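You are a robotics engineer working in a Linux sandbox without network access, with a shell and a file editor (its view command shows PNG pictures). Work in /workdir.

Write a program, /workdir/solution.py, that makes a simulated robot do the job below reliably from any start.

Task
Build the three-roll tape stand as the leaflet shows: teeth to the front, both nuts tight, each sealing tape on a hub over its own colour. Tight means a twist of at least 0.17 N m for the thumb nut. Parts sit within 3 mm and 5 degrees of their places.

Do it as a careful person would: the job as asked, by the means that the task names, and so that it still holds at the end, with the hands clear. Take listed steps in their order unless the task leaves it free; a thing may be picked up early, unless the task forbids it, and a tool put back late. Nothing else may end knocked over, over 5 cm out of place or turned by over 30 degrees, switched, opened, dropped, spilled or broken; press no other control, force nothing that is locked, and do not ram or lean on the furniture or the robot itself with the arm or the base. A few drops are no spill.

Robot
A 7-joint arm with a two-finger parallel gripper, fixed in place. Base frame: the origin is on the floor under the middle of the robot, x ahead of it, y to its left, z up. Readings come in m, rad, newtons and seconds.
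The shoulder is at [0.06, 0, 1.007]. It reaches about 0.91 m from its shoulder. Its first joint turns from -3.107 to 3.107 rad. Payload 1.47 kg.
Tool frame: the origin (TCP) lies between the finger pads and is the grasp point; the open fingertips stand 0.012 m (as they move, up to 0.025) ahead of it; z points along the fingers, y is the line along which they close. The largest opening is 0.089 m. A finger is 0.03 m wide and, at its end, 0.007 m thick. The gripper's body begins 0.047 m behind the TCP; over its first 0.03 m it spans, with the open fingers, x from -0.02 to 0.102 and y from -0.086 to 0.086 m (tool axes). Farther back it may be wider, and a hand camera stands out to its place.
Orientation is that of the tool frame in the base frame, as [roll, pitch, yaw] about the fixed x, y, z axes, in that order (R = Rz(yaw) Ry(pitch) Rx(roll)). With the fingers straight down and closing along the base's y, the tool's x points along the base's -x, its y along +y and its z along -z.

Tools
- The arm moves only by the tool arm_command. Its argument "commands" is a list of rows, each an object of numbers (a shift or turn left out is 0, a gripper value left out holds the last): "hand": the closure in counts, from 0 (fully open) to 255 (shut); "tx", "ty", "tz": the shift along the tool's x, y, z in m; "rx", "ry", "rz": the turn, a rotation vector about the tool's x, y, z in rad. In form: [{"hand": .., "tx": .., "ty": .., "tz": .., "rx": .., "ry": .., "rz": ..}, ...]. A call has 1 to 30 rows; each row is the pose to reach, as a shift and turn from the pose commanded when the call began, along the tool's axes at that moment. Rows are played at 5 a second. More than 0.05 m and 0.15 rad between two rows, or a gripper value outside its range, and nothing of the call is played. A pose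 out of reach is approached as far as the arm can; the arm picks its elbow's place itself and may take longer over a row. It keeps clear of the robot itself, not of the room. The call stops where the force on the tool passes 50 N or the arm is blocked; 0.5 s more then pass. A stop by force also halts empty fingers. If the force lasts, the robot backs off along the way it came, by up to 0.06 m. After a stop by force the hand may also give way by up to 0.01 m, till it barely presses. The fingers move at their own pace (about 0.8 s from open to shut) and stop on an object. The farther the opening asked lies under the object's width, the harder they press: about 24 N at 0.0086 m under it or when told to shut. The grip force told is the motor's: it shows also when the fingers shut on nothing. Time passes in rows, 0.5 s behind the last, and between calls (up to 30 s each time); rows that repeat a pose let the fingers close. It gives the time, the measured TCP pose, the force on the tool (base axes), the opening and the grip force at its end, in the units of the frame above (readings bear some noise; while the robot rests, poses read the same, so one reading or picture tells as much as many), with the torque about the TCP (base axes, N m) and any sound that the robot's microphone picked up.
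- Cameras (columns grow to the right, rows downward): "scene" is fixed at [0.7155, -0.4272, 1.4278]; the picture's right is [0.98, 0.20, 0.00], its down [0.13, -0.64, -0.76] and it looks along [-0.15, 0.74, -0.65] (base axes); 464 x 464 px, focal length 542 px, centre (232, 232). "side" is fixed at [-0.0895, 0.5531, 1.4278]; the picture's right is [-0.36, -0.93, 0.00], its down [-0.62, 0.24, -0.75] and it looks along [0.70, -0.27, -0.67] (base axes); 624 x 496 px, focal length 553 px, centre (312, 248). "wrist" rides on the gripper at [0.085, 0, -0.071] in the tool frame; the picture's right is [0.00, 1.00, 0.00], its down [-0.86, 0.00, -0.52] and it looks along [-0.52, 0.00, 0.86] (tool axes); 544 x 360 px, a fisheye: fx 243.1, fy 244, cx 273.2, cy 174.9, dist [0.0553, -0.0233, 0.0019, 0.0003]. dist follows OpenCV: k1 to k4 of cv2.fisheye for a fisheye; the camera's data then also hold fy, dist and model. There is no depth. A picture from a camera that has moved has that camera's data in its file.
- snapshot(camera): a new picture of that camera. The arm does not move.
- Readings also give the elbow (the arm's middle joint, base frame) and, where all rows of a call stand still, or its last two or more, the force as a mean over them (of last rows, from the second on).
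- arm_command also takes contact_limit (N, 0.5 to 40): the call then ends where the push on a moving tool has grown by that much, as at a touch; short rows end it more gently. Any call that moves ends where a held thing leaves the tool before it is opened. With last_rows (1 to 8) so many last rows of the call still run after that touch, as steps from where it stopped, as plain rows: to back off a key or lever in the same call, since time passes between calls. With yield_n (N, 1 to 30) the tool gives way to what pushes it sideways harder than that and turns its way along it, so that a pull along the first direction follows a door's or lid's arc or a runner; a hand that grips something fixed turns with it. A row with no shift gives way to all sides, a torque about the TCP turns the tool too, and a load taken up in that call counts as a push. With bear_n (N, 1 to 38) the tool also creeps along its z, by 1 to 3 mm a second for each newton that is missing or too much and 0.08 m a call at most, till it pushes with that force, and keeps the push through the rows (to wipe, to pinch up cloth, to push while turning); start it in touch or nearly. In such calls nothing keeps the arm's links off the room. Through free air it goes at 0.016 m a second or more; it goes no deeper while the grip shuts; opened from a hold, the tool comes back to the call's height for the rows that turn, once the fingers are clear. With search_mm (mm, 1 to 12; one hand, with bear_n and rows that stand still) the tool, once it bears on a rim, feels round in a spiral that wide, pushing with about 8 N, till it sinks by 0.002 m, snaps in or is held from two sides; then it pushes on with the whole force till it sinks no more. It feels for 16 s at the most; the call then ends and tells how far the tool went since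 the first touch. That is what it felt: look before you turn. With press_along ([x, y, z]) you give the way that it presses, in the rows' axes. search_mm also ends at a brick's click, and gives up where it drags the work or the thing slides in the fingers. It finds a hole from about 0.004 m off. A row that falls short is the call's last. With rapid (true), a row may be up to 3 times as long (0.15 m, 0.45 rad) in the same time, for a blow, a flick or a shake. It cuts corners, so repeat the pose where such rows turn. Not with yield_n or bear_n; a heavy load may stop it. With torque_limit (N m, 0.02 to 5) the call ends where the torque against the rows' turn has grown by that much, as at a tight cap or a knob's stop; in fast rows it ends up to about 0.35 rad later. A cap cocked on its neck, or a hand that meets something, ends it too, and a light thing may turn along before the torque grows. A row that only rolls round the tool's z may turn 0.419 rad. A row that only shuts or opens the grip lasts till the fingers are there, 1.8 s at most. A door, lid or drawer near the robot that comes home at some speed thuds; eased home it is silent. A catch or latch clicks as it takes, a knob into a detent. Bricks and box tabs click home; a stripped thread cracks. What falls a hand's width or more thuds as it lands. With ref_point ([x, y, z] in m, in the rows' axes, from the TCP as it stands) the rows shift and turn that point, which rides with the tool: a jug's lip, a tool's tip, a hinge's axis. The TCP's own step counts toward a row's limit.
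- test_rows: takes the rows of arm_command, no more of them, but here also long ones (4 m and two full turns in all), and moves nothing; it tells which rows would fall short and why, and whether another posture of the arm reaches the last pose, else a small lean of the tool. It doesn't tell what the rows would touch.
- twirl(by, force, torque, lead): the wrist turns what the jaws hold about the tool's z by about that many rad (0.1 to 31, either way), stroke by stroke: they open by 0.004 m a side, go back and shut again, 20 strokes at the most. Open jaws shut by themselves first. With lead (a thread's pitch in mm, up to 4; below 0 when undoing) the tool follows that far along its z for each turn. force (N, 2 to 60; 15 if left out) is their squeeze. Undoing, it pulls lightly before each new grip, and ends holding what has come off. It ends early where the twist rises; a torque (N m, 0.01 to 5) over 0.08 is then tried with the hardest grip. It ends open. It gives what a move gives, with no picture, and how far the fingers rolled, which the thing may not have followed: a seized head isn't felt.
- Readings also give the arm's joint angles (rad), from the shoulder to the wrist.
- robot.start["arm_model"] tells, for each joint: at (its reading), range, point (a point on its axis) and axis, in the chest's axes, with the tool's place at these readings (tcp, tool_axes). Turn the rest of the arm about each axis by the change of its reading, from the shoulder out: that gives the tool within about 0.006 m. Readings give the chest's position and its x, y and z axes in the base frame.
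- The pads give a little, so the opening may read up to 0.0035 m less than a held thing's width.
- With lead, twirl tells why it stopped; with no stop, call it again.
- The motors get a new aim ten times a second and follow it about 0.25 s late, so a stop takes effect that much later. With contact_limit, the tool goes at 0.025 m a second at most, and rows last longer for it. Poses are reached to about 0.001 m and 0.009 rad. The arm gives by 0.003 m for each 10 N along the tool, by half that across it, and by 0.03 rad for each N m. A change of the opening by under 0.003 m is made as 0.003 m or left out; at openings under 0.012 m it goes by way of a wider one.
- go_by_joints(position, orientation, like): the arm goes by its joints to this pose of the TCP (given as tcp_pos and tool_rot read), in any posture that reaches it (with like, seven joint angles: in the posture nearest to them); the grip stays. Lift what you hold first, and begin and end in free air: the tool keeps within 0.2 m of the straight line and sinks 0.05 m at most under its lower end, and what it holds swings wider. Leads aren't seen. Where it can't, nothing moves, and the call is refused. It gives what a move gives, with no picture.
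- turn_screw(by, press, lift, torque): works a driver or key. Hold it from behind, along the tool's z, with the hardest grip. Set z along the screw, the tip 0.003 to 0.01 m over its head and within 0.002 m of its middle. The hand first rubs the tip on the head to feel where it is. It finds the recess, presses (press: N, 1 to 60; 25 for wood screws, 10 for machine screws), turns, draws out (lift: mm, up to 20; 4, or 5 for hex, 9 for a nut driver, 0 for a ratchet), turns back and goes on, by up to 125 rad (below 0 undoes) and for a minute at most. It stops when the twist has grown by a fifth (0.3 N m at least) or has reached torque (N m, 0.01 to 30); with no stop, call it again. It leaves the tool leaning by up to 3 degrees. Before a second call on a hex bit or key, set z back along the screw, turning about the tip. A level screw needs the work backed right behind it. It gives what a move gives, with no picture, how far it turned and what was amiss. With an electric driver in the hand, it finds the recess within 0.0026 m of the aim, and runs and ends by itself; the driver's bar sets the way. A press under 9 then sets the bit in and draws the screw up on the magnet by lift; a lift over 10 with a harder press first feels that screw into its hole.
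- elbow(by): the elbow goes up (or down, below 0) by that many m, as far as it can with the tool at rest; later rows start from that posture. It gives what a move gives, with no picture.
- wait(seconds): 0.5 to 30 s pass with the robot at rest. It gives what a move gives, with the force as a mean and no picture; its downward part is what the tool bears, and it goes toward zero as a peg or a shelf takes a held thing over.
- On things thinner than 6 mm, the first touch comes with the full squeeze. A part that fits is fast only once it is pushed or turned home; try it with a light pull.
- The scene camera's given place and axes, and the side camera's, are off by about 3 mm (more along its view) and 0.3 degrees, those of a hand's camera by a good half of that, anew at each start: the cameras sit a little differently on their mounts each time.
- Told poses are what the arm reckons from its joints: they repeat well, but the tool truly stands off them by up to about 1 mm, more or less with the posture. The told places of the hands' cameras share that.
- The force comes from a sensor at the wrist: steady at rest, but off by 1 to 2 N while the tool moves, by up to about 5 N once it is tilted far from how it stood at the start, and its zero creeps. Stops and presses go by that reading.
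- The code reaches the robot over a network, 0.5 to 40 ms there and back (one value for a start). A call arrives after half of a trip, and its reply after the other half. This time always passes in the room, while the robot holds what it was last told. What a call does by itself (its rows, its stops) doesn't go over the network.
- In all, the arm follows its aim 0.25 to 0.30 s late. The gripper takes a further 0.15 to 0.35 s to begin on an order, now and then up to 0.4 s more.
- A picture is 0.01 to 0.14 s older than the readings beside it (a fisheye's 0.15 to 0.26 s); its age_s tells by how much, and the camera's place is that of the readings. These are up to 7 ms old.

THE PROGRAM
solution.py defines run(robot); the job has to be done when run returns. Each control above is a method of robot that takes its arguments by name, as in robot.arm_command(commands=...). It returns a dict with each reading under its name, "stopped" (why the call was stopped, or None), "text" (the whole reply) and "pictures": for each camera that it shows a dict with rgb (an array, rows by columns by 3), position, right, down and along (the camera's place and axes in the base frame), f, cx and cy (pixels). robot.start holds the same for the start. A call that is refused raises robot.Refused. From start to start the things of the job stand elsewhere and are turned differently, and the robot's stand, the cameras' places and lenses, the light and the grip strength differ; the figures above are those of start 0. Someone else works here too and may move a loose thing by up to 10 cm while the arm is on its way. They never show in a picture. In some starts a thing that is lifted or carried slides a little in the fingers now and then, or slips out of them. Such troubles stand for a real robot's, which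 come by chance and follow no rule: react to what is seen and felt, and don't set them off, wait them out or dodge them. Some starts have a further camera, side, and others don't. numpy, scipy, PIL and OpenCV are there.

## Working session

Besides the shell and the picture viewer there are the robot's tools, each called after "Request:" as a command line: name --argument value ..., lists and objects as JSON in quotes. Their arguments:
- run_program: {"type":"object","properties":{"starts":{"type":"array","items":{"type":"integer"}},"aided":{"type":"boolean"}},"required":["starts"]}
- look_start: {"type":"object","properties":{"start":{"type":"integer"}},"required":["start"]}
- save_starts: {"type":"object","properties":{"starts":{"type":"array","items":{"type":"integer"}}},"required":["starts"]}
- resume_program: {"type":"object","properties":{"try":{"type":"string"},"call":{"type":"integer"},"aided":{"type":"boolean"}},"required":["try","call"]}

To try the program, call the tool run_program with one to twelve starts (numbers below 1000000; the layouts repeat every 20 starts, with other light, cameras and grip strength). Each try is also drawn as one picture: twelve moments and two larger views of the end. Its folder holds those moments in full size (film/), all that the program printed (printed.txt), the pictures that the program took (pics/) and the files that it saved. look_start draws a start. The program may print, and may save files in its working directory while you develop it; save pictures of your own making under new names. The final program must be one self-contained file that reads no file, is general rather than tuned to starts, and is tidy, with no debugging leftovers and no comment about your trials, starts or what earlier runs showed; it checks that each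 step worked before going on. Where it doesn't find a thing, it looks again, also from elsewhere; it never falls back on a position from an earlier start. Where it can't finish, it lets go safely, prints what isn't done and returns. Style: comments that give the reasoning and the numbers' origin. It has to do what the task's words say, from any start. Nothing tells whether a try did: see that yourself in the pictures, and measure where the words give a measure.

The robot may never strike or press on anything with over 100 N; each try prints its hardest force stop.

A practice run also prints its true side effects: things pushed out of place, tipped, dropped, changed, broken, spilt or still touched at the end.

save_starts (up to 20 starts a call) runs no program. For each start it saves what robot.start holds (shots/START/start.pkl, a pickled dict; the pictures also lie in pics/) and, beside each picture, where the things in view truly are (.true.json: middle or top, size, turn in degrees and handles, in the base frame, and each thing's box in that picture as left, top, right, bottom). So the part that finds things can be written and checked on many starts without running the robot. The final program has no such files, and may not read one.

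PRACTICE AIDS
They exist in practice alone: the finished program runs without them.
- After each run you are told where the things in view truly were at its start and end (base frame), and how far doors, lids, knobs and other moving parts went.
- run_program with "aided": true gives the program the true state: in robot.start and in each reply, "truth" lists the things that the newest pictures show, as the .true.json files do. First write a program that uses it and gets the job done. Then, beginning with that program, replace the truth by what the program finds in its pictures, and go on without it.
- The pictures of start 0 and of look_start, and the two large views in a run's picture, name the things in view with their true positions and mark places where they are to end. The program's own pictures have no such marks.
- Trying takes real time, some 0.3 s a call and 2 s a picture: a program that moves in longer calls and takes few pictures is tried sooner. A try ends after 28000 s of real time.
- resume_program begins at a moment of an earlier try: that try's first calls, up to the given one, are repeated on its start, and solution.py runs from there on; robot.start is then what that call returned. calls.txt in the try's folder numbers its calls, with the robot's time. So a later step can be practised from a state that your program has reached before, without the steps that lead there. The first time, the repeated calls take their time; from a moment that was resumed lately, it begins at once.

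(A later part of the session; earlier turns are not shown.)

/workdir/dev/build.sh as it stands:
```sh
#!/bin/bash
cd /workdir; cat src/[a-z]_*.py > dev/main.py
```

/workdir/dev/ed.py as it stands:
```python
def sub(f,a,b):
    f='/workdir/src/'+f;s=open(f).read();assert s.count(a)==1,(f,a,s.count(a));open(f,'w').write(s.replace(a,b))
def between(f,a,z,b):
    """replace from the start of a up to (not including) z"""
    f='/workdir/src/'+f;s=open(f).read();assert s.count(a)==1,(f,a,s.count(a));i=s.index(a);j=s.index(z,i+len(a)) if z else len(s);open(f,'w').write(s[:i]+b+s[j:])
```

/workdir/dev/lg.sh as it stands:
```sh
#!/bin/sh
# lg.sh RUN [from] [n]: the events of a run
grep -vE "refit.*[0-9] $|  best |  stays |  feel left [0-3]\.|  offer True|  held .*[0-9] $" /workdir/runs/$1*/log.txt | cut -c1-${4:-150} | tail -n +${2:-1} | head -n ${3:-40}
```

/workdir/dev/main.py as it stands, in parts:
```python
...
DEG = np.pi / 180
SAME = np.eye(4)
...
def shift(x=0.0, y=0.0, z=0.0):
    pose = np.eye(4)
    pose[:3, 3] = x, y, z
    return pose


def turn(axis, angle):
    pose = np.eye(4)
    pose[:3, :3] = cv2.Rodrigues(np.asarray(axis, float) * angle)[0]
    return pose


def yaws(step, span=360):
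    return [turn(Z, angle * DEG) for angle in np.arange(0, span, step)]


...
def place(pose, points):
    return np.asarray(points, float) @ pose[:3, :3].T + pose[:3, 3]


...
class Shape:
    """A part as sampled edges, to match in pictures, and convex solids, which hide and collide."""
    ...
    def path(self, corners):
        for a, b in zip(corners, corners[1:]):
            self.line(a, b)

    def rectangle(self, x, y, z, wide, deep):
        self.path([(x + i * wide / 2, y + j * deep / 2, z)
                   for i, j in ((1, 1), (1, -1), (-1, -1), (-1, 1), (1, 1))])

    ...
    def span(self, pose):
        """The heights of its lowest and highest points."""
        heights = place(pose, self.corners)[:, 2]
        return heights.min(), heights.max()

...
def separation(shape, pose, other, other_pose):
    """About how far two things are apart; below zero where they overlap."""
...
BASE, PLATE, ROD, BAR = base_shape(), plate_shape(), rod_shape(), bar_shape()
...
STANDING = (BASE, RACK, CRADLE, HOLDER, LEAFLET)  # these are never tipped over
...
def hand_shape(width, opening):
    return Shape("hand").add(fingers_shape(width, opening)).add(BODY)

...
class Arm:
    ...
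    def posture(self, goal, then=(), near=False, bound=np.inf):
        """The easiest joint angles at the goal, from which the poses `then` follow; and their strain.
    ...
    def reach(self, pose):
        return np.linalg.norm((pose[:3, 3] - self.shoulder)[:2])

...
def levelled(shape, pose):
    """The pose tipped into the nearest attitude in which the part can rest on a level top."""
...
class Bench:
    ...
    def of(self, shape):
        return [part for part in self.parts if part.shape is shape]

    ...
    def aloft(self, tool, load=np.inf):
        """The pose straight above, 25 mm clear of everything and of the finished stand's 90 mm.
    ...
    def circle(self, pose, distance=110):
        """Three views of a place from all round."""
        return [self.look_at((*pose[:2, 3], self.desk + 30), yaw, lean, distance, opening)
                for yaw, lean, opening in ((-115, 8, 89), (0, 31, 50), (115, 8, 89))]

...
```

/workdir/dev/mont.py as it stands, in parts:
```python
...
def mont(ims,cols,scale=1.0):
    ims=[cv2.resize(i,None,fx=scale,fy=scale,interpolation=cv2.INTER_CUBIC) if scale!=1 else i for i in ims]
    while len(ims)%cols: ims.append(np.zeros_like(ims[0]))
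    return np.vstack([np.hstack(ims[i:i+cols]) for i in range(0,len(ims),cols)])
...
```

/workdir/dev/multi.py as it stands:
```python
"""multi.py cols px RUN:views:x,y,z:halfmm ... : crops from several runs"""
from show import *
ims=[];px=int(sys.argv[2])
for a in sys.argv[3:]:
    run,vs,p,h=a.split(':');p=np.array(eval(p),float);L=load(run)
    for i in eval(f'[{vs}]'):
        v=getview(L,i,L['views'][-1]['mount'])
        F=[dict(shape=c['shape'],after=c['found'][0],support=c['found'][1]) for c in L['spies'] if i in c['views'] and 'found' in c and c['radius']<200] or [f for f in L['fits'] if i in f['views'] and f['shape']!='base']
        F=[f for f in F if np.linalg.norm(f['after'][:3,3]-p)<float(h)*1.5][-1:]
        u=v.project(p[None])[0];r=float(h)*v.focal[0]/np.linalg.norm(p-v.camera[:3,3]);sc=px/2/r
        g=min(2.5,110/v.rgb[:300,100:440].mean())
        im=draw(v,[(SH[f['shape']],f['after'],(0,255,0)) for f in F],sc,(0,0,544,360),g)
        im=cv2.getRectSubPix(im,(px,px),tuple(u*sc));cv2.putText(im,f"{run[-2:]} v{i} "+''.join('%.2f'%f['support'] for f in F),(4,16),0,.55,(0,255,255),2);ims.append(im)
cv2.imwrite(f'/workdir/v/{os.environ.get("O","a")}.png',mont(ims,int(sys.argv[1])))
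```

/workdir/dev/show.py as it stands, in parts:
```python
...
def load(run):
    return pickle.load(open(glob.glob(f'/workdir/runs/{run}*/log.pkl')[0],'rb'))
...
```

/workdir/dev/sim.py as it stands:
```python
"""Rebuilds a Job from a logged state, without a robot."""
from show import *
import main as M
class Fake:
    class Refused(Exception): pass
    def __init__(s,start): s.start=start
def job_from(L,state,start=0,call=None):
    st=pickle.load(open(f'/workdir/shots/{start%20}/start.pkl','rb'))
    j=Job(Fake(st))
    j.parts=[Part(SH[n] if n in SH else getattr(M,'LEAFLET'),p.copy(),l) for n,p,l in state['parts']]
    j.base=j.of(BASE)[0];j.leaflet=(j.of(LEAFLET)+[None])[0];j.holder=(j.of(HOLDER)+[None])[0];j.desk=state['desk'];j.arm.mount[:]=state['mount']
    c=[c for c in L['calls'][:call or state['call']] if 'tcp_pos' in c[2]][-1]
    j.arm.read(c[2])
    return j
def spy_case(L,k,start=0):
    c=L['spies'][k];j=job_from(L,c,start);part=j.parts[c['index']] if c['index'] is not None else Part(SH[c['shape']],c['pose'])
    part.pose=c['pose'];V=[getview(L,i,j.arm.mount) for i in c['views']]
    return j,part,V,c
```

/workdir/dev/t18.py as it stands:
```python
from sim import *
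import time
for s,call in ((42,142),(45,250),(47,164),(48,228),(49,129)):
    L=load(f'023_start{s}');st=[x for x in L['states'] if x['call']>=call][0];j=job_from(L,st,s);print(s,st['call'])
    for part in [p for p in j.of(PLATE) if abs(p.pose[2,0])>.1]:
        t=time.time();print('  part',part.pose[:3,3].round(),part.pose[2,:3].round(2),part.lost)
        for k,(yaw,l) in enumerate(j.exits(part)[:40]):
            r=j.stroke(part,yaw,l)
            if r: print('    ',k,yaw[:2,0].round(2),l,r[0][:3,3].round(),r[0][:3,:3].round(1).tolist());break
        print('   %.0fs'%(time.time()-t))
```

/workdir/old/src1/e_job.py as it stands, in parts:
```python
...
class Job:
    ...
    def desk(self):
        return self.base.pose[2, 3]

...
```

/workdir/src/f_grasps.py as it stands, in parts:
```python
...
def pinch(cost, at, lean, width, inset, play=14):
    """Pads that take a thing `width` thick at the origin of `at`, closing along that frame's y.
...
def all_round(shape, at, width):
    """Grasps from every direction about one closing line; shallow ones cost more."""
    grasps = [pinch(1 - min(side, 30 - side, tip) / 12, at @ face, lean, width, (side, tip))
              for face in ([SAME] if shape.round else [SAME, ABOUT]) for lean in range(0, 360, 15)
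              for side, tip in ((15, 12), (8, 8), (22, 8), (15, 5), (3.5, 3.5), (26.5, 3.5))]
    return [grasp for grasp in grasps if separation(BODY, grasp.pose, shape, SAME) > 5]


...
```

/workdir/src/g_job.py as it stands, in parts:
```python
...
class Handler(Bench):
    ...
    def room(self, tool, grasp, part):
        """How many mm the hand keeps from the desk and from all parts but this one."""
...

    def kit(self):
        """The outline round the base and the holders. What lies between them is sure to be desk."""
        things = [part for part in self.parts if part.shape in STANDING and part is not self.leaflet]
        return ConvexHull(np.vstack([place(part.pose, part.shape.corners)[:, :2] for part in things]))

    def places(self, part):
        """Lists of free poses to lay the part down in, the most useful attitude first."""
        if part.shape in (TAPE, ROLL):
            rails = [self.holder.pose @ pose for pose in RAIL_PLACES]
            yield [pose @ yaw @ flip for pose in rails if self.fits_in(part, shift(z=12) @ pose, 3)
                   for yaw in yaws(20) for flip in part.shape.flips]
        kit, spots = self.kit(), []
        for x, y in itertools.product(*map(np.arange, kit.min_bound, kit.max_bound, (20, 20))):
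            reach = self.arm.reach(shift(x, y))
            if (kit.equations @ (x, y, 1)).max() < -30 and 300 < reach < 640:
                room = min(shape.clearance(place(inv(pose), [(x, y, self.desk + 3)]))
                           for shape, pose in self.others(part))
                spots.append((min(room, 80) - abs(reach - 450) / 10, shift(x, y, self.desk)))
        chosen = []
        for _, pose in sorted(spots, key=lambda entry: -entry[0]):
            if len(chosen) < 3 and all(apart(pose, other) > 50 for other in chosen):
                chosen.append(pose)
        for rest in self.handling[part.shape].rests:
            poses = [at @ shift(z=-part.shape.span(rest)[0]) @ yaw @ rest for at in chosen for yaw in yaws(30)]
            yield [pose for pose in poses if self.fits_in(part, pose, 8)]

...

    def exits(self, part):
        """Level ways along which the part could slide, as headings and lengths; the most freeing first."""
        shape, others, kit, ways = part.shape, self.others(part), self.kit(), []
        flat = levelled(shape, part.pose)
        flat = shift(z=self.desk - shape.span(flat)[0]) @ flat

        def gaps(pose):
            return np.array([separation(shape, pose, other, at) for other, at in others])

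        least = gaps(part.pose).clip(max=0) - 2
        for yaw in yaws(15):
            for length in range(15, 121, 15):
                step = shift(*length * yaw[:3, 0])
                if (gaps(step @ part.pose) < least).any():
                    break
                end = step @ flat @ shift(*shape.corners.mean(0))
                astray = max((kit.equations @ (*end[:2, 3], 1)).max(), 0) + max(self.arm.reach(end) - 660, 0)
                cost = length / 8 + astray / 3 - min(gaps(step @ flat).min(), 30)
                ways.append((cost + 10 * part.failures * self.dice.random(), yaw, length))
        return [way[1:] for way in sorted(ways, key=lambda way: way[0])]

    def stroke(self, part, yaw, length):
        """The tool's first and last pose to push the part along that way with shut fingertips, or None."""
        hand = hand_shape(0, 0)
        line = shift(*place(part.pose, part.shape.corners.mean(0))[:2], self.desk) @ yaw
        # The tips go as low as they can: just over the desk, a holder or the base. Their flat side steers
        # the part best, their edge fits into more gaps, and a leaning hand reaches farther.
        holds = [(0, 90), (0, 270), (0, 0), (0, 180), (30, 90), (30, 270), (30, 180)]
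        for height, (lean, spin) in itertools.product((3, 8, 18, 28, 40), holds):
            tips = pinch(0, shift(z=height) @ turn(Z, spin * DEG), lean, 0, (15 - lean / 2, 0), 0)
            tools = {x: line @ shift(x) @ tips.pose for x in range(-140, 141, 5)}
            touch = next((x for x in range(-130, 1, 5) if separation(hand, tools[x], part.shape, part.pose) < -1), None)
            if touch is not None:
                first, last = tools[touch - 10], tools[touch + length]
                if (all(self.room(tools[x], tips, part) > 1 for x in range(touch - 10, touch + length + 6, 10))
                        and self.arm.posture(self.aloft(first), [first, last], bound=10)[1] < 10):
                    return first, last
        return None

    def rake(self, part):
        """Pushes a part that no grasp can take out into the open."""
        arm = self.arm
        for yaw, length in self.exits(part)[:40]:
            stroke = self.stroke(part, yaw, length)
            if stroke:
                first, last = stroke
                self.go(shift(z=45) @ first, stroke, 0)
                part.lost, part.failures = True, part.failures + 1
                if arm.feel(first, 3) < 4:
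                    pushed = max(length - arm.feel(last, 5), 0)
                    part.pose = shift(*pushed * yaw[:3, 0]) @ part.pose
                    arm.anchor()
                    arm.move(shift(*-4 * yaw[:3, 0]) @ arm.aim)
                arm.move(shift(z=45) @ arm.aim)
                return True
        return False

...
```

```bash
cd /workdir/dev && for r in 026 027 028; do echo == $r; sh lg.sh $r 1 45 130; done
```

```text
== 026
[0 v-1 0s] resuming /workdir/runs/023_start42/log.pkl 142
[0 v2 0s] ADVANCE ['fitting a cheek plate'] []
[1 v2 1s] choose cheek plate None
[1 v2 1s] choose cheek plate None
[1 v2 1s] choose cheek plate None
[1 v2 1s] choose cheek plate None
[1 v2 1s] choose cheek plate None
[1 v2 1s] choose cheek plate None
[8 v2 8s] RAKE cheek plate True [366. 581. 755.] [-74.   0.   0.]
[8 v2 8s] ADVANCE ['fitting a cheek plate'] ['cheek plate']
[24 v5 16s]   GONE cheek plate 3 0.03/0.07 [-1  3  5  6 36 -6] err [-68.  -5.   1.] tilt 108
[24 v5 45s] spy 0 r 160 cheek plate [360. 585. 752.] up [0.95, 0.02, -0.3] 0.55 err [ 0. -1. -0.] tilt 108
[24 v5 45s] ADVANCE ['fitting a cheek plate'] []
[25 v5 51s] choose cheek plate None
[25 v5 51s] choose cheek plate None
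[25 v5 51s] choose cheek plate None
[25 v5 51s] choose cheek plate None
[25 v5 51s] choose cheek plate None
[25 v5 51s] choose cheek plate None
[33 v5 57s] RAKE cheek plate True [360. 585. 752.] [-74.   0.   0.]
[33 v5 57s] ADVANCE ['fitting a cheek plate'] ['cheek plate']
[49 v8 65s]   GONE cheek plate 3 0.01/0.05 [  9   3  -1   2  -2 -16] err [-62.  -7.   8.] tilt 90
[49 v8 94s] spy 1 r 160 cheek plate [350. 592. 736.] up [1.0, 0.0, -0.0] 0.64 err [-0. -0. -0.] tilt 90
[49 v8 94s] ADVANCE ['fitting a cheek plate'] []
[50 v8 99s] choose cheek plate None
[50 v8 99s] choose cheek plate None
[50 v8 99s] choose cheek plate None
[50 v8 99s] choose cheek plate None
[50 v8 99s] choose cheek plate None
[50 v8 99s] choose cheek plate None
[57 v8 105s] RAKE cheek plate True [350. 592. 736.] [-12.  -7.   0.]
[57 v8 105s] ADVANCE ['fitting a cheek plate'] ['cheek plate']
[74 v11 113s]   GONE cheek plate 3 0.28/0.73 [  0  -4   0 -67   0  -2] err [ 1.  1. -0.] tilt 90
[74 v11 144s] spy 2 r 160 cheek plate [336. 582. 736.] up [1.0, 0.0, 0.0] 0.75 err [-1. -1. -0.] tilt 90
[74 v11 144s] ADVANCE ['fitting a cheek plate'] []
[75 v11 150s] choose cheek plate None
[75 v11 150s] choose cheek plate None
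[75 v11 150s] choose cheek plate None
[75 v11 150s] choose cheek plate None
[75 v11 150s] choose cheek plate None
[75 v11 150s] choose cheek plate None
[83 v11 160s]   feel left 5.4 calls 5 [ 0.5  0.1 -0.1]
[86 v11 161s] RAKE cheek plate True [336. 582. 736.] [12. 21.  0.]
Not done: fitting a cheek plate, fitting a cheek plate, fitting a cheek plate, fitting a cheek plate, fitting a guide rod, fitting
== 027
[0 v-1 0s] resuming /workdir/runs/023_start45/log.pkl 250
[0 v2 1s] ADVANCE ['fitting a cheek plate'] []
[1 v2 1s] choose cheek plate None
[1 v2 1s] choose cheek plate None
[1 v2 1s] choose cheek plate None
[1 v2 1s] choose cheek plate None
[1 v2 2s] choose cheek plate None
[1 v2 2s] choose cheek plate None
[8 v2 8s] RAKE cheek plate True [522. 467. 735.] [13.  4.  0.]
[8 v2 8s] ADVANCE ['fitting a cheek plate'] ['cheek plate']
[26 v5 16s]   GONE cheek plate 3 0.41/0.72 [  1  -5   0 -16 -23   0] err [-5.  1. -1.] tilt 90
[26 v5 55s] spy 0 r 160 cheek plate [540. 470. 736.] up [1.0, 0.0, -0.0] 0.70 err [-0.  1. -0.] tilt 90
[26 v5 55s] ADVANCE ['fitting a cheek plate'] []
[27 v5 60s] choose cheek plate None
[27 v5 61s] choose cheek plate None
[27 v5 61s] choose cheek plate None
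[27 v5 61s] choose cheek plate None
[27 v5 62s] choose cheek plate None
[27 v5 62s] choose cheek plate ('cost 0.7 w56 lean 0/0 room 2.4', [554.0, 128.0, 736.0], [1.0, 0.0, 0.0])
[53 v9 76s] ADVANCE ['fitting a cheek plate'] ['cheek plate']
[69 v12 82s] ADVANCE ['fitting a cheek plate'] []
[70 v12 82s] choose cheek plate None
[70 v12 83s] choose cheek plate None
[70 v12 84s] choose cheek plate ('cost 0.7 w56 lean -30/60 room 1.2', [554.0, 128.0, 790.0], [0.0, 1.0, 0.0])
[98 v16 98s] ADVANCE ['fitting a cheek plate'] ['cheek plate']
[117 v19 105s] ADVANCE ['fitting a cheek plate'] []
[118 v19 105s] choose cheek plate None
[118 v19 109s] choose cheek plate ('cost 0.0 w12 lean 60/-30 room 37.6', [474.0, 188.0, 730.0], [0.0, 0.0, 1.0])
Not done: fitting a cheek plate, fitting a cheek plate, fitting a guide rod, fitting a tear bar, fitting a thumb nut, fitting a th
== 028
[0 v-1 0s] resuming /workdir/runs/023_start47/log.pkl 164
[0 v2 0s] ADVANCE ['fitting a cheek plate'] []
[1 v2 1s] choose cheek plate None
[1 v2 1s] choose cheek plate None
[1 v2 1s] choose cheek plate None
[1 v2 1s] choose cheek plate None
[1 v2 1s] choose cheek plate None
[1 v2 1s] choose cheek plate None
[8 v2 6s] RAKE cheek plate True [312. 389. 758.] [ 43. -11.   0.]
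[8 v2 6s] ADVANCE ['fitting a cheek plate'] ['cheek plate']
[24 v5 13s]   GONE cheek plate 3 0.05/0.06 [  7   1  -4 -26 -38 -15] err [ 34. -15.   2.] tilt 109
[24 v5 52s] spy 0 r 160 cheek plate [321. 392. 755.] up [0.94, 0.07, -0.34] 0.68 err [ 0. -0.  0.] tilt 109
[24 v5 52s] ADVANCE ['fitting a cheek plate'] []
[25 v5 57s] choose cheek plate None
[25 v5 57s] choose cheek plate None
[25 v5 57s] choose cheek plate None
[25 v5 57s] choose cheek plate None
[25 v5 57s] choose cheek plate None
[25 v5 58s] choose cheek plate None
[32 v5 62s] RAKE cheek plate True [321. 392. 755.] [ 21. -21.   0.]
[32 v5 62s] ADVANCE ['fitting a cheek plate'] ['cheek plate']
[48 v8 69s]   GONE cheek plate 3 0.19/0.80 [  1   6   5 142  16  21] err [-5. -1.  0.] tilt 109
[48 v8 107s] spy 1 r 160 cheek plate [350. 370. 754.] up [0.94, -0.0, -0.33] 0.70 err [ 1.  1. -1.] tilt 109
[48 v8 107s] ADVANCE ['fitting a cheek plate'] []
[49 v8 113s] choose cheek plate None
[49 v8 113s] choose cheek plate None
[49 v8 113s] choose cheek plate None
[49 v8 113s] choose cheek plate None
[49 v8 113s] choose cheek plate None
[49 v8 113s] choose cheek plate None
[56 v8 118s] RAKE cheek plate True [350. 370. 754.] [  7. -13.   0.]
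[56 v8 118s] ADVANCE ['fitting a cheek plate'] ['cheek plate']
[72 v11 125s]   GONE cheek plate 3 0.22/0.79 [ 0  7  2 42 36 17] err [-6.  2. -1.] tilt 107
[72 v11 155s] spy 2 r 160 cheek plate [364. 355. 753.] up [0.95, -0.03, -0.3] 0.69 err [0. 0. 0.] tilt 107
[72 v11 155s] ADVANCE ['fitting a cheek plate'] []
[73 v11 160s] choose cheek plate None
[73 v11 160s] choose cheek plate None
[73 v11 161s] choose cheek plate None
[73 v11 161s] choose cheek plate None
[73 v11 161s] choose cheek plate None
[73 v11 161s] choose cheek plate None
[81 v11 166s] RAKE cheek plate True [364. 355. 753.] [ 4. 14.  0.]
Not done: fitting a cheek plate, fitting a cheek plate, fitting a cheek plate, fitting a guide rod, fitting a tear bar, fitting a 
```

```bash
cd /workdir/dev && cat calls.py | head -20; python multi.py 3 400 026_start42:3,4,5:360,585,750:130 028_start47:3,4,5:321,392,750:130 026_start42:9,10,11:336,582,740:130
```

```text
from show import *
L=load(sys.argv[1]);a,b=int(sys.argv[2]),int(sys.argv[3])
for i,(n,k,d,nv) in enumerate(L['calls'],1):
    if a<=i<=b:
        if n=='snapshot':
            print(i,'snap view',nv,[(t['centre'],t['yaw'],t['tilt']) for t in d.get('truth',[]) if len(sys.argv)>4 and sys.argv[4] in t['name']]);continue
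        if 'refused' in d: print(i,n,d,k);continue
        r=k.get('commands',[{}]);
        print(i,n[:6],len(r),'h',r[-1].get('hand'),{x:y for x,y in k.items() if x not in('commands','position','orientation','like','seconds')},d['t'],np.array(d['tcp_pos'])*1000,'w%.1f g%.0f'%(d['width']*1000,d['grasp_force']),d['ft_force'],np.round(d['joint angles'],1).tolist() if n[0]=='g' else '',(d['stopped'] or '')[:50],{x:y for x,y in d.items() if 'sound' in x or 'heard' in x})
```

View /workdir/v/a.png

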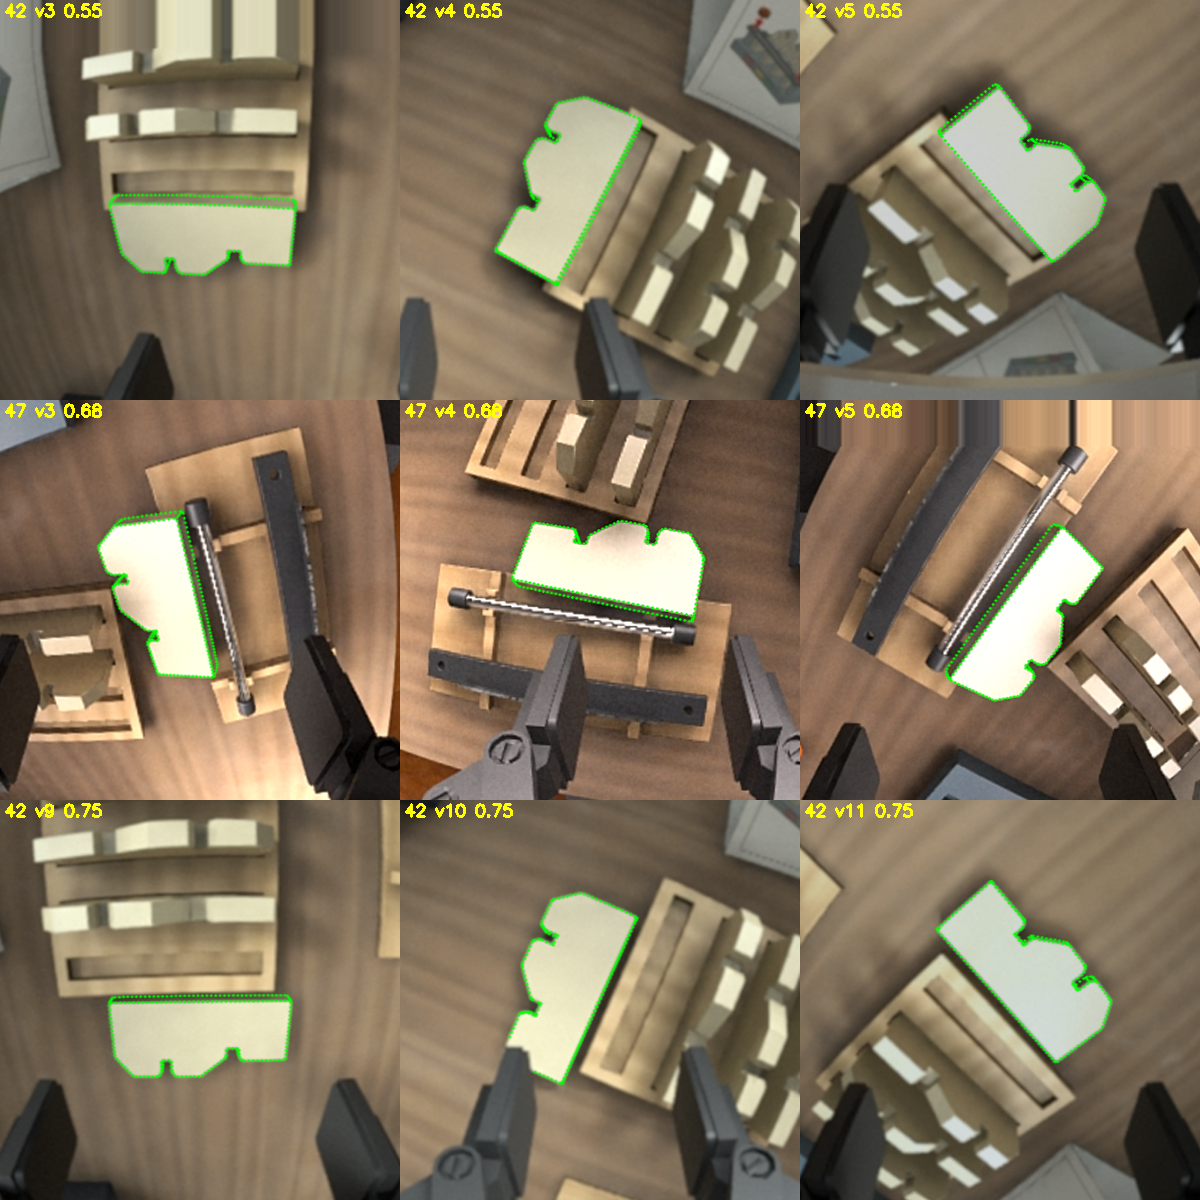

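```bash
cd /workdir/dev && cat ortho.py | head -30; cat mont.py | head; ls ../shots ../shots/3 ../shots/3/pics; python - <<'EOF'
import cv2,numpy as np,glob
ims=[cv2.resize(cv2.imread(glob.glob(f'/workdir/shots/{s}/pics/*scene.png')[0]),(380,380)) for s in range(20)]
cv2.imwrite('/workdir/v/a.png',np.vstack([np.hstack(ims[i*5:i*5+5]) for i in range(4)]))
EOF
```

```text
import sys;sys.path.insert(0,'/workdir/dev')
from cam import *
import pickle
from mont import mont
def load(run,n): return Cam(pickle.load(open(f'/workdir/runs/{run}/{n}.pkl','rb'))['pictures']['wrist'])
def grid(im,res,step=0.01):
    im=np.ascontiguousarray(im[:,:,::-1]);h,w=im.shape[:2]
    for k in range(-30,31):
        x=int(round(w/2+k*step/res));y=int(round(h/2-k*step/res))
        for j in range(-30,31):
            yy=int(round(h/2-j*step/res))
            if 0<=x<w and 0<=yy<h: cv2.circle(im,(x,yy),1 if (k or j) else 3,(0,255,255) if k%5 or j%5 else (255,0,255),-1)
    return im
def axes(deg):
    a=np.radians(deg);return np.array([np.cos(a),np.sin(a),0]),np.array([-np.sin(a),np.cos(a),0])
import sys,pickle,cv2,numpy as np
def mont(ims,cols,scale=1.0):
    ims=[cv2.resize(i,None,fx=scale,fy=scale,interpolation=cv2.INTER_CUBIC) if scale!=1 else i for i in ims]
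    while len(ims)%cols: ims.append(np.zeros_like(ims[0]))
    return np.vstack([np.hstack(ims[i:i+cols]) for i in range(0,len(ims),cols)])
if __name__=='__main__':
    d=sys.argv[1]; cols=int(sys.argv[2]); sc=float(sys.argv[3])
    ims=[pickle.load(open(f'{d}/{n}.pkl','rb'))['pictures']['wrist']['rgb'][:300,40:504,::-1] for n in sys.argv[4:]]
    cv2.imwrite('v/a.png',mont(ims,cols,sc))
../shots:
0
1
10
11
12
13
14
15
16
17
18
19
2
3
4
5
6
7
8
9

../shots/3:
pics
start.pkl

../shots/3/pics:
000_scene.json
000_scene.png
000_scene.true.json
000_side.json
000_side.png
000_side.true.json
000_wrist.json
000_wrist.png
000_wrist.true.json
```

View /workdir/v/a.png

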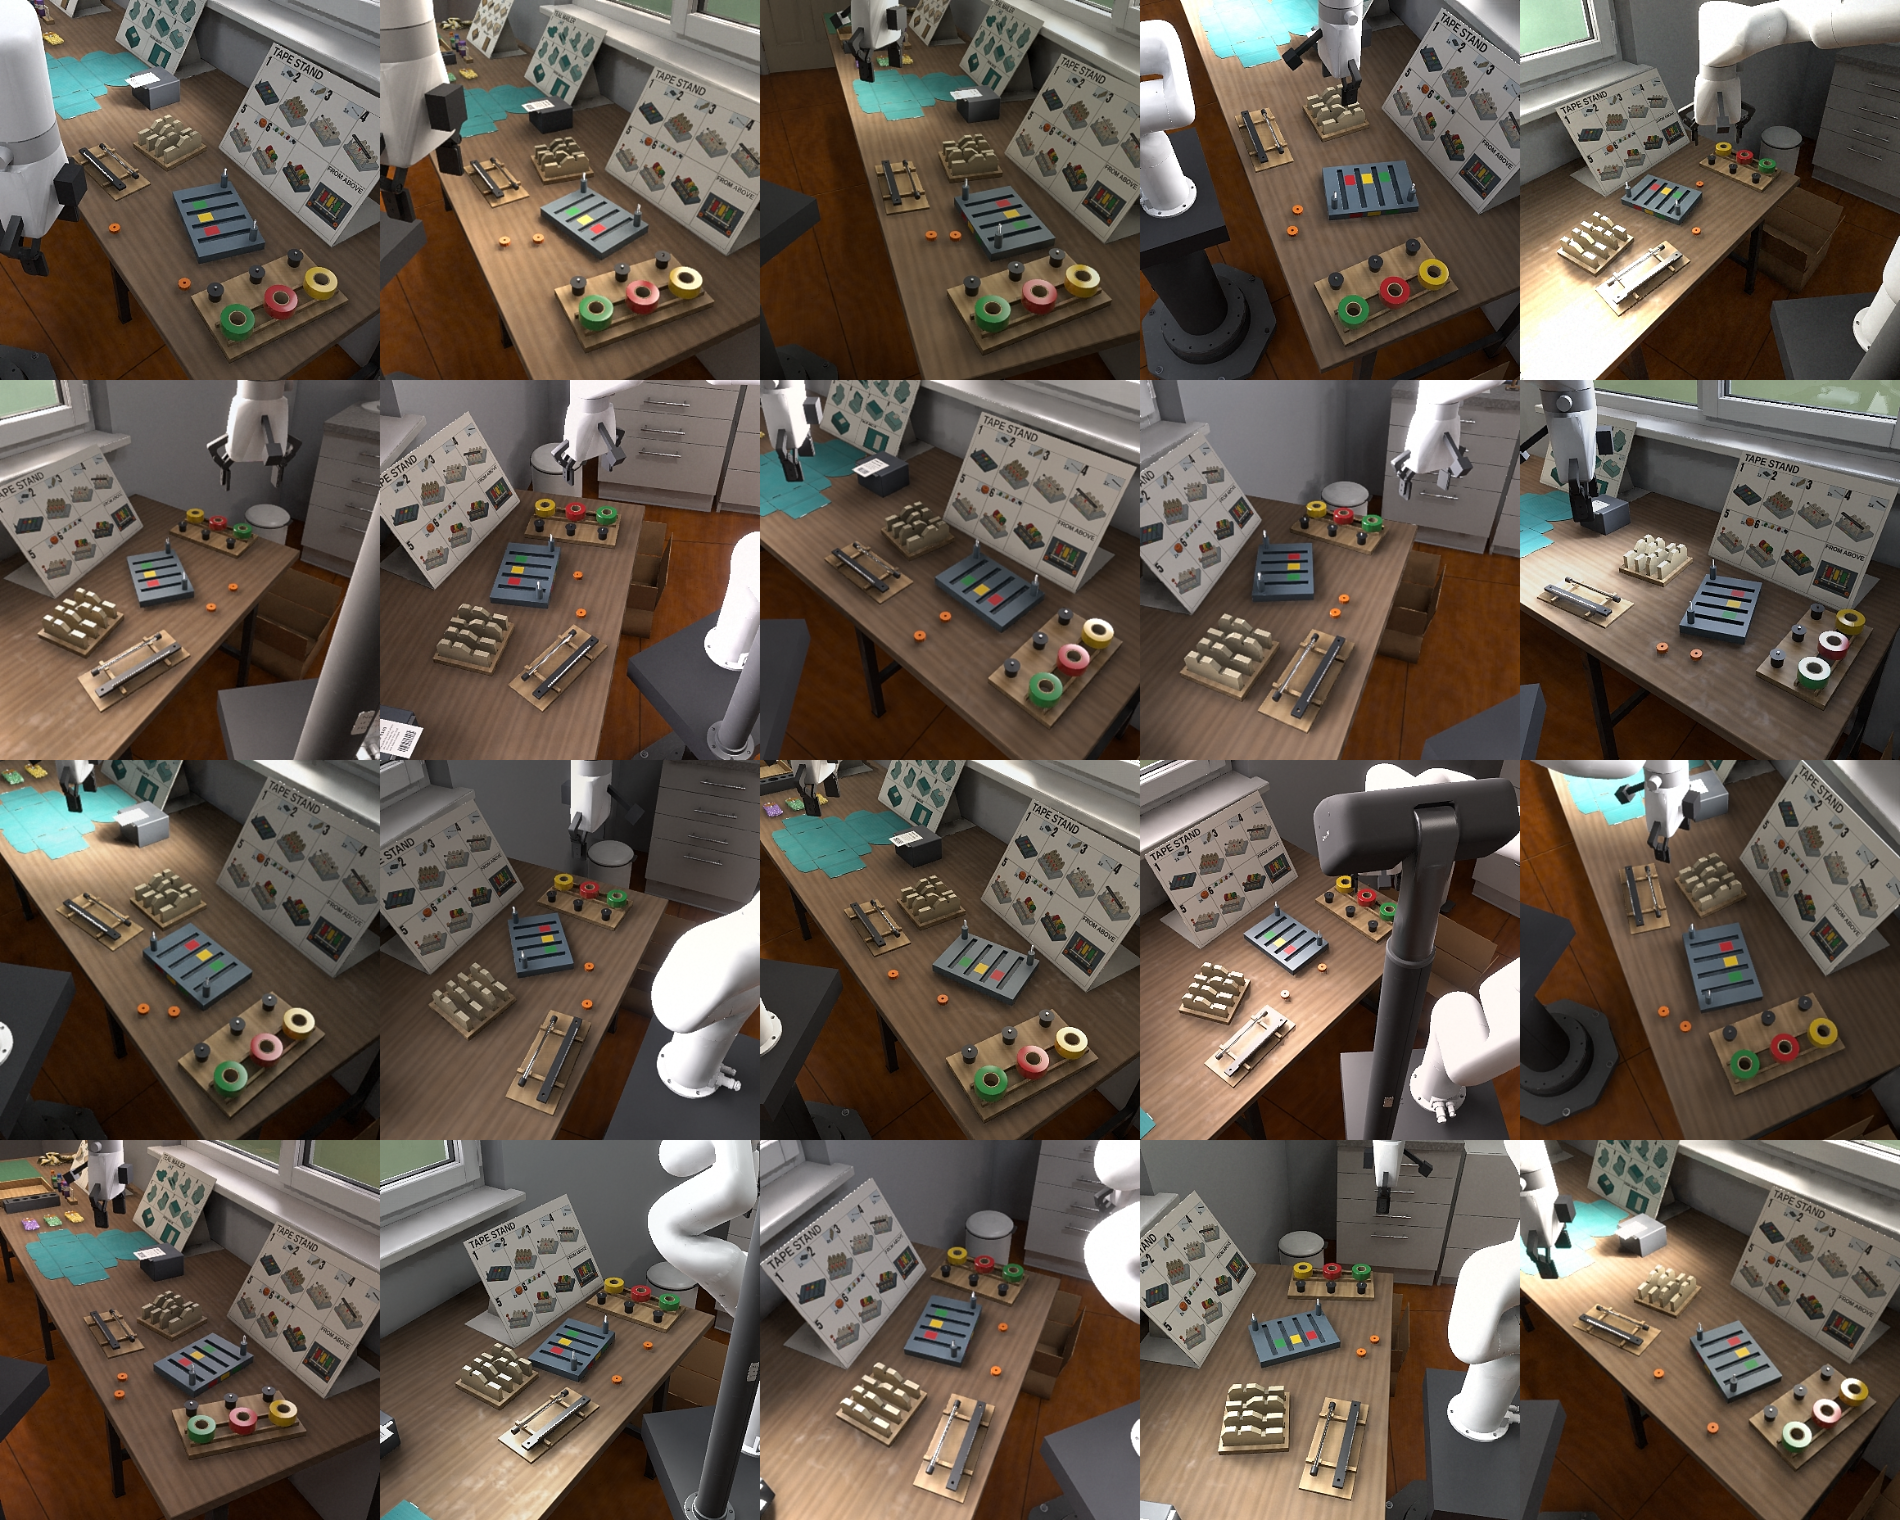

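```bash
cd /workdir/dev && cat > /tmp/e1.py <<'EOF'
import sys;sys.path.insert(0,'/workdir/dev')
from ed import *
between('g_job.py','    def exits(self, part):','    def rake(self, part):','''    def exits(self, part):
        """Level ways along which the part could slide, as headings and lengths; the most freeing first."""
        shape, others, kit, ways = part.shape, self.others(part), self.kit(part), []
        flat = levelled(shape, part.pose)
        flat = shift(z=self.desk - shape.span(flat)[0]) @ flat

        def gaps(pose):
            return np.array([separation(shape, pose, other, at) for other, at in others])

        least = gaps(part.pose).clip(max=0) - 2
        for yaw in yaws(15):
            for length in range(20, 181, 20):
                step = shift(*length * yaw[:3, 0])
                if (gaps(step @ part.pose) < least - length / 10).any():  # what it grazes just guides it
                    break
                end = step @ flat @ shift(*shape.corners.mean(0))
                astray = max((kit.equations @ (*end[:2, 3], 1)).max() - 10, 0) + max(self.arm.reach(end) - 660, 0)
                cost = length / 10 + astray / 2 - min(gaps(step @ flat).min(), 25)
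                ways.append((cost + 10 * part.failures * self.dice.random(), yaw, length))
        return [way[1:] for way in sorted(ways, key=lambda way: way[0])]

    def stroke(self, part, yaw, length):
        """The tool's first and last pose to push the part along that way with shut fingertips, or None."""
        hand, middle = hand_shape(0, 0), place(part.pose, part.shape.corners.mean(0))
        line = shift(*middle[:2], self.desk) @ yaw
        # The tips go just over the desk, a holder or the base; much over the part's middle they would ride over it.
        heights = [height for height in (3, 8, 17, 27, 40) if self.desk + height < middle[2] + 4]
        # Their flat side steers best, their edge fits into more gaps, and a leaning hand reaches farther.
        holds = [(0, 90), (0, 270), (0, 0), (0, 180), (30, 90), (30, 270), (30, 180)]
        for (lean, spin), height in itertools.product(holds, heights):
            tips = pinch(0, shift(z=height) @ turn(Z, spin * DEG), lean, 0, (15 - lean / 2, 0), 0)
            tools = {x: line @ shift(x) @ tips.pose for x in range(-140, 201, 5)}
            touch = next((x for x in range(-130, 1, 5) if separation(hand, tools[x], part.shape, part.pose) < -1), None)
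            if touch is not None:
                first, last = tools[touch - 10], tools[touch + length]
                if (all(self.room(tools[x], tips, part) > 1 for x in range(touch - 10, touch + length + 1, 10))
                        and self.arm.posture(self.aloft(first), [first, last], bound=10)[1] < 10):
                    return first, last
        return None

''')
sub('g_job.py','self.exits(part)[:40]','self.exits(part)[:60]')
between('g_job.py','    def kit(self):','    def places(self, part):','''    def kit(self, *more):
        """The outline round the base, the holders and any further parts. What lies inside is sure to be desk."""
        things = [part for part in self.parts if part.shape in STANDING and part is not self.leaflet]
        return ConvexHull(np.vstack([place(part.pose, part.shape.corners)[:, :2] for part in (*things, *more)]))

''')
sub('f_grasps.py','at @ face, lean, width, (side, tip))','at @ face, lean, width, (side, tip), 9)')
EOF
python /tmp/e1.py; sh build.sh; python t18.py
```

```text
42 142
  part [366. 581. 755.] [ 0.93  0.01 -0.36] False
     4 [-0.97 -0.26] 80 [425. 619. 775.] [[-0.2, 1.0, -0.1], [0.8, 0.3, 0.5], [0.5, 0.0, -0.9]]
   1s
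45 250
  part [522. 467. 735.] [ 1. -0. -0.] False
     2 [0.97 0.26] 20 [451. 428. 767.] [[-0.8, -0.3, -0.5], [-0.2, 1.0, -0.1], [0.5, 0.0, -0.9]]
   0s
47 164
  part [312. 389. 758.] [ 0.91  0.09 -0.4 ] False
     9 [ 0.5  -0.87] 20 [290. 470. 762.] [[0.9, 0.5, 0.0], [0.5, -0.9, -0.0], [0.0, 0.0, -1.0]]
   2s
48 228
  part [495. 624. 736.] [-0.94 -0.    0.33] False
     0 [-0.97  0.26] 80 [530. 595. 763.] [[0.2, 1.0, 0.1], [0.8, -0.3, 0.5], [0.5, 0.0, -0.9]]
   1s
49 129
  part [476. 502. 735.] [ 0.95 -0.    0.3 ] False
     0 [-0.5  -0.87] 120 [495. 574. 767.] [[0.7, -0.5, 0.4], [-0.4, -0.9, -0.3], [0.5, 0.0, -0.9]]
   1s
  part [411. 596. 737.] [-0.23  0.    0.97] False
     6 [-0.97 -0.26] 40 [455. 609. 776.] [[-0.2, 1.0, -0.1], [0.8, 0.3, 0.5], [0.5, 0.0, -0.9]]
   2s
```

```bash
cd /workdir/dev && cat > top.py <<'EOF'
from sim import *
def top(j,part,extra=(),c=None,half=230,px=520):
    c=part.pose[:2,3] if c is None else c;im=np.full((px,px,3),255,np.uint8);k=px/2/half
    def P(p): return np.round(np.c_[px/2-(p[:,1]-c[1])*k,px/2-(p[:,0]-c[0])*k]).astype(np.int32)
    def dr(sh,pose,col):
        for u in P(place(pose,np.vstack([sh.points,sh.corners]))): cv2.circle(im,tuple(u),1,col,-1)
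    for p in j.parts: dr(p.shape,p.pose,(0,0,255) if p is part else (90,90,90))
    for sh,pose,col in extra: dr(sh,pose,col)
    return im
TIP=Shape('t',2);TIP.rectangle(0,0,25,30,14);TIP.rectangle(0,0,0,30,14)
if __name__=='__main__':
  ims=[]
  for s,call in ((42,142),(45,250),(47,164),(48,228),(49,129)):
    L=load(f'023_start{s}');st=[x for x in L['states'] if x['call']>=call][0];j=job_from(L,st,s)
    for part in [p for p in j.of(PLATE) if abs(p.pose[2,0])>.1]:
        for k,(yaw,l) in enumerate(j.exits(part)[:60]):
            r=j.stroke(part,yaw,l)
            if r: break
        ims.append(top(j,part,[(PLATE,shift(*l*yaw[:3,0])@part.pose,(0,180,0)),(TIP,r[0],(255,0,0)),(TIP,r[1],(255,0,255))]))
  cv2.imwrite('/workdir/v/a.png',mont(ims,3))
EOF
python top.py
```

```text
(no output)
```

View /workdir/v/a.png

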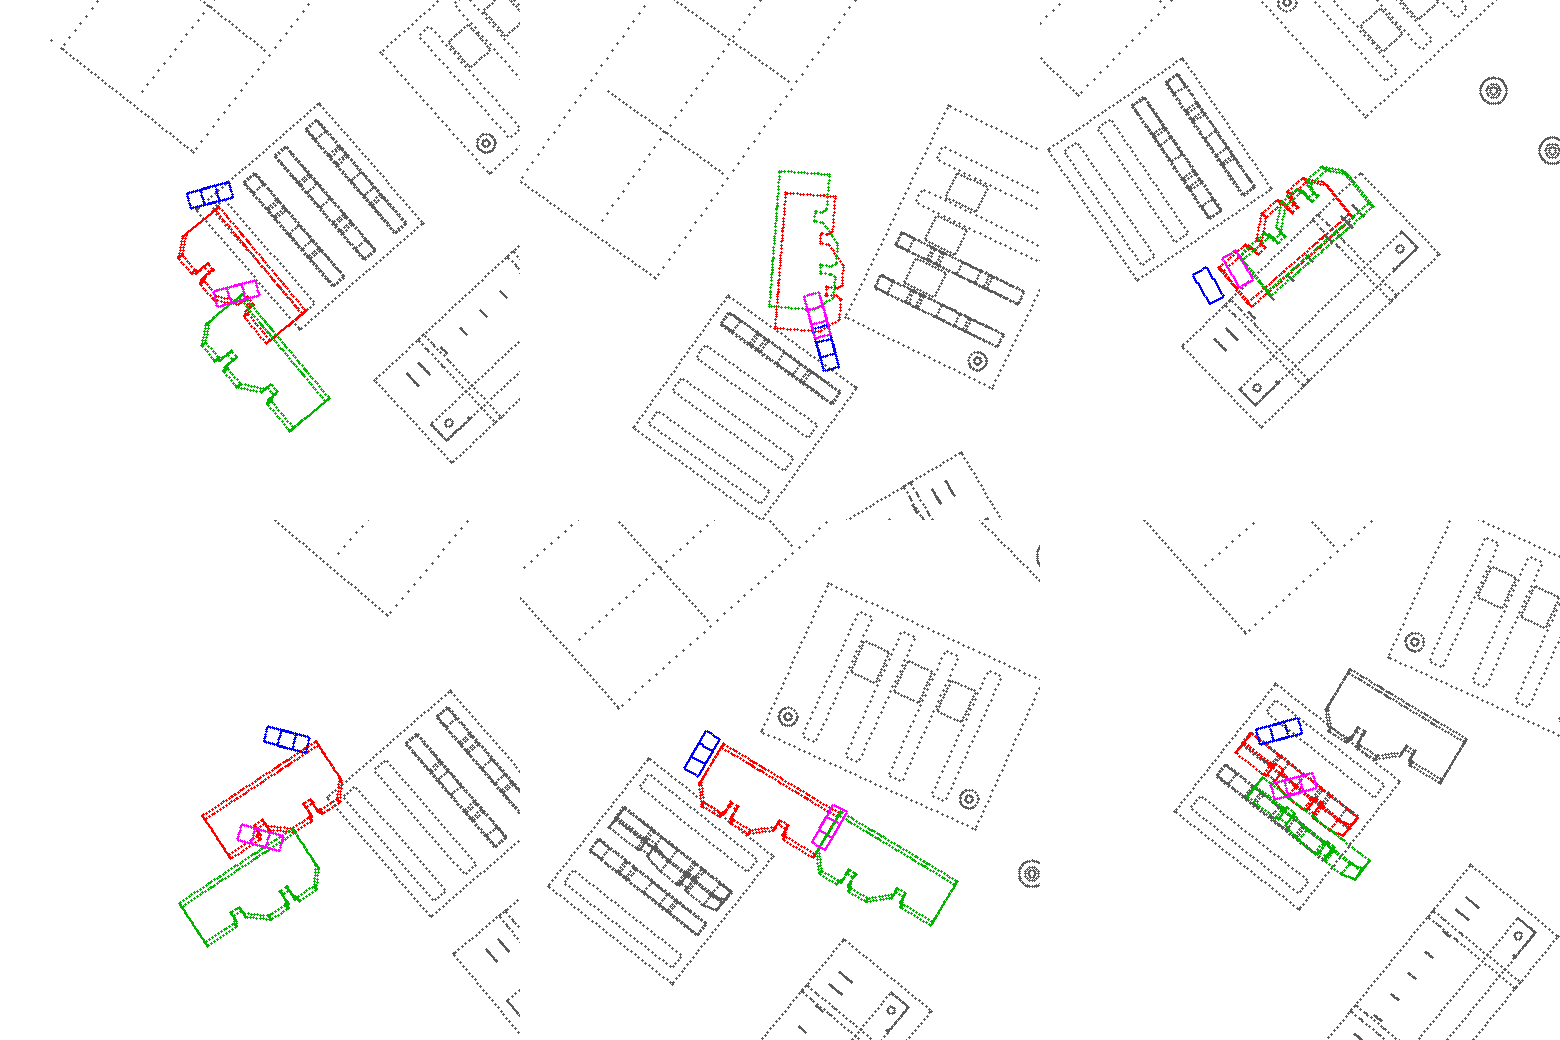

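```bash
cd /workdir/dev && cat > /tmp/e1.py <<'EOF'
import sys;sys.path.insert(0,'/workdir/dev')
from ed import *
sub('g_job.py','''        for yaw in yaws(15):
            for length in range(20, 181, 20):
''','''        long = flat[:3, np.ptp(shape.corners, axis=0).argmax()]
        for angle in np.arange(0, 360, 10) * DEG:
            yaw = turn(Z, np.arctan2(long[1], long[0]) + angle)
            for length in range(20, 181, 20):
''')
sub('g_job.py','''                cost = length / 10 + astray / 2 - min(gaps(step @ flat).min(), 25)
''','''                askew = np.sin(2 * angle) ** 2  # pushed at a corner, it only swings aside
                cost = length / 10 + astray / 2 + 30 * askew - min(gaps(step @ flat).min(), 25)
''')
EOF
python /tmp/e1.py; sh build.sh; time python top.py
```

```text
real	0m10.775s
user	0m10.877s
sys	0m0.088s
```

View /workdir/v/a.png

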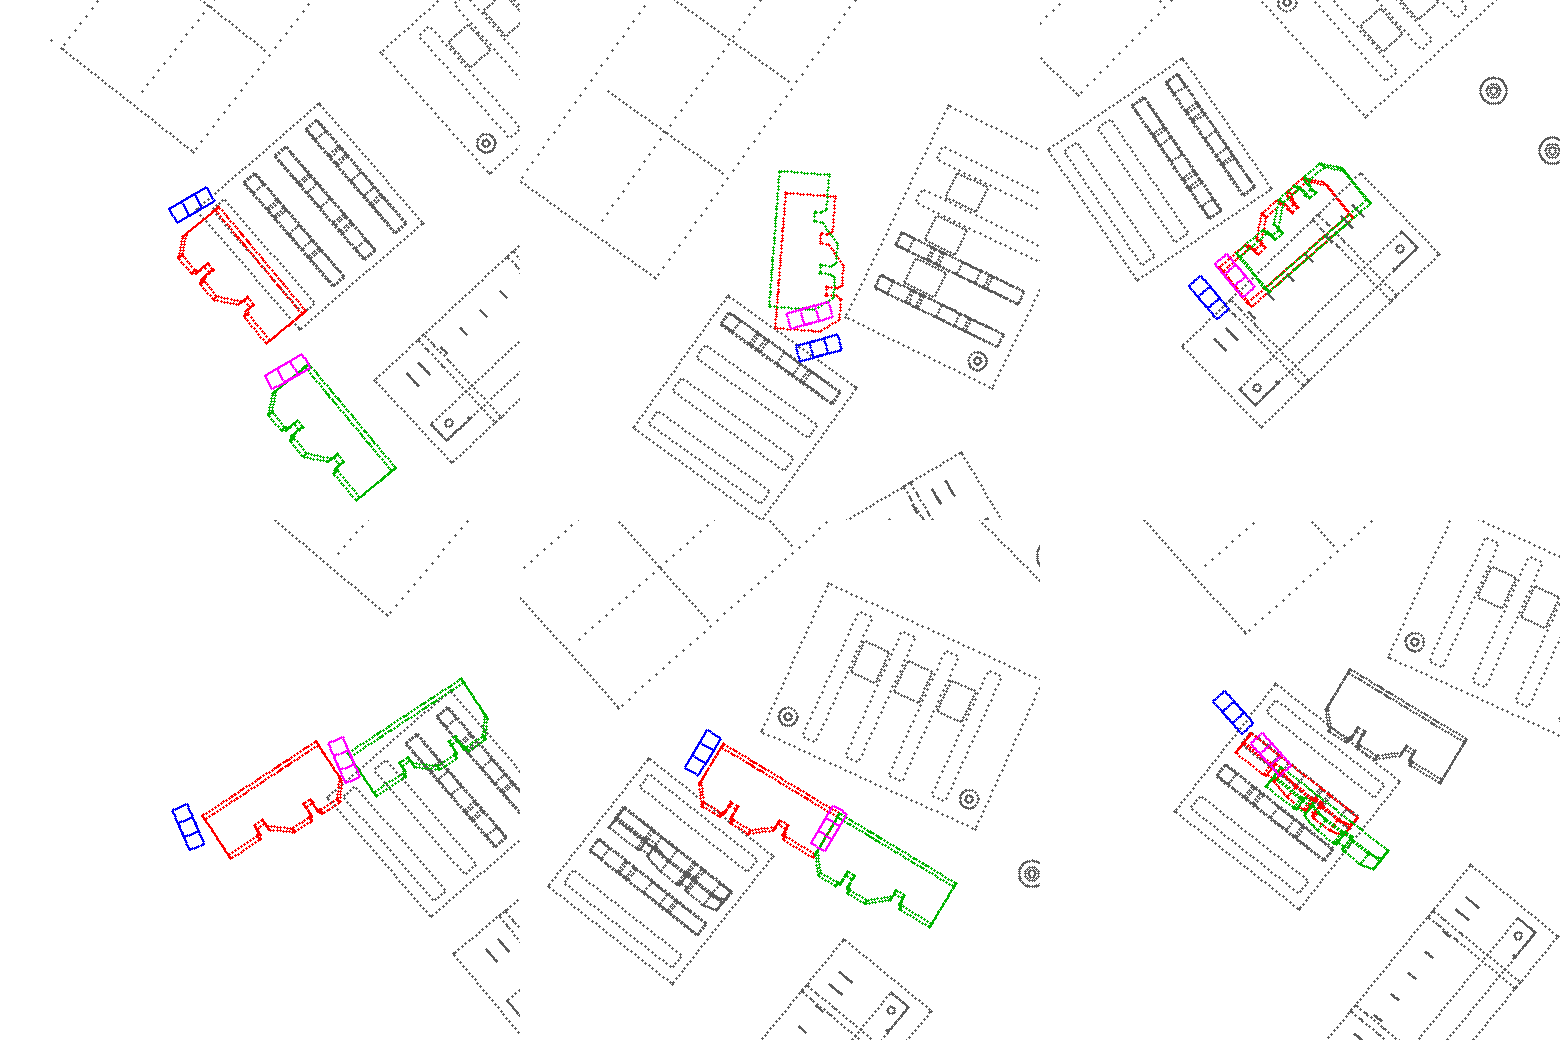

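```bash
cd /workdir/dev && cat > /tmp/e1.py <<'EOF'
import sys;sys.path.insert(0,'/workdir/dev')
from ed import *
between('g_job.py','''            for length in range(20, 181, 20):
''','''                end = step @ flat''','''            step = SAME
            for length in range(20, 181, 20):
                steps = (shift(*place(yaw, (20, aside, 0))) @ step for aside in (0, -3, 3))  # what it grazes guides it
                step = next((step for step in steps if (gaps(step @ part.pose) > least).all()), None)
                if step is None:
                    break
''')
sub('g_job.py','astray / 2 + 30 * askew','astray / 3 + 30 * askew')
EOF
python /tmp/e1.py; sh build.sh; time python top.py
```

```text
real	0m9.848s
user	0m10.001s
sys	0m0.048s
```

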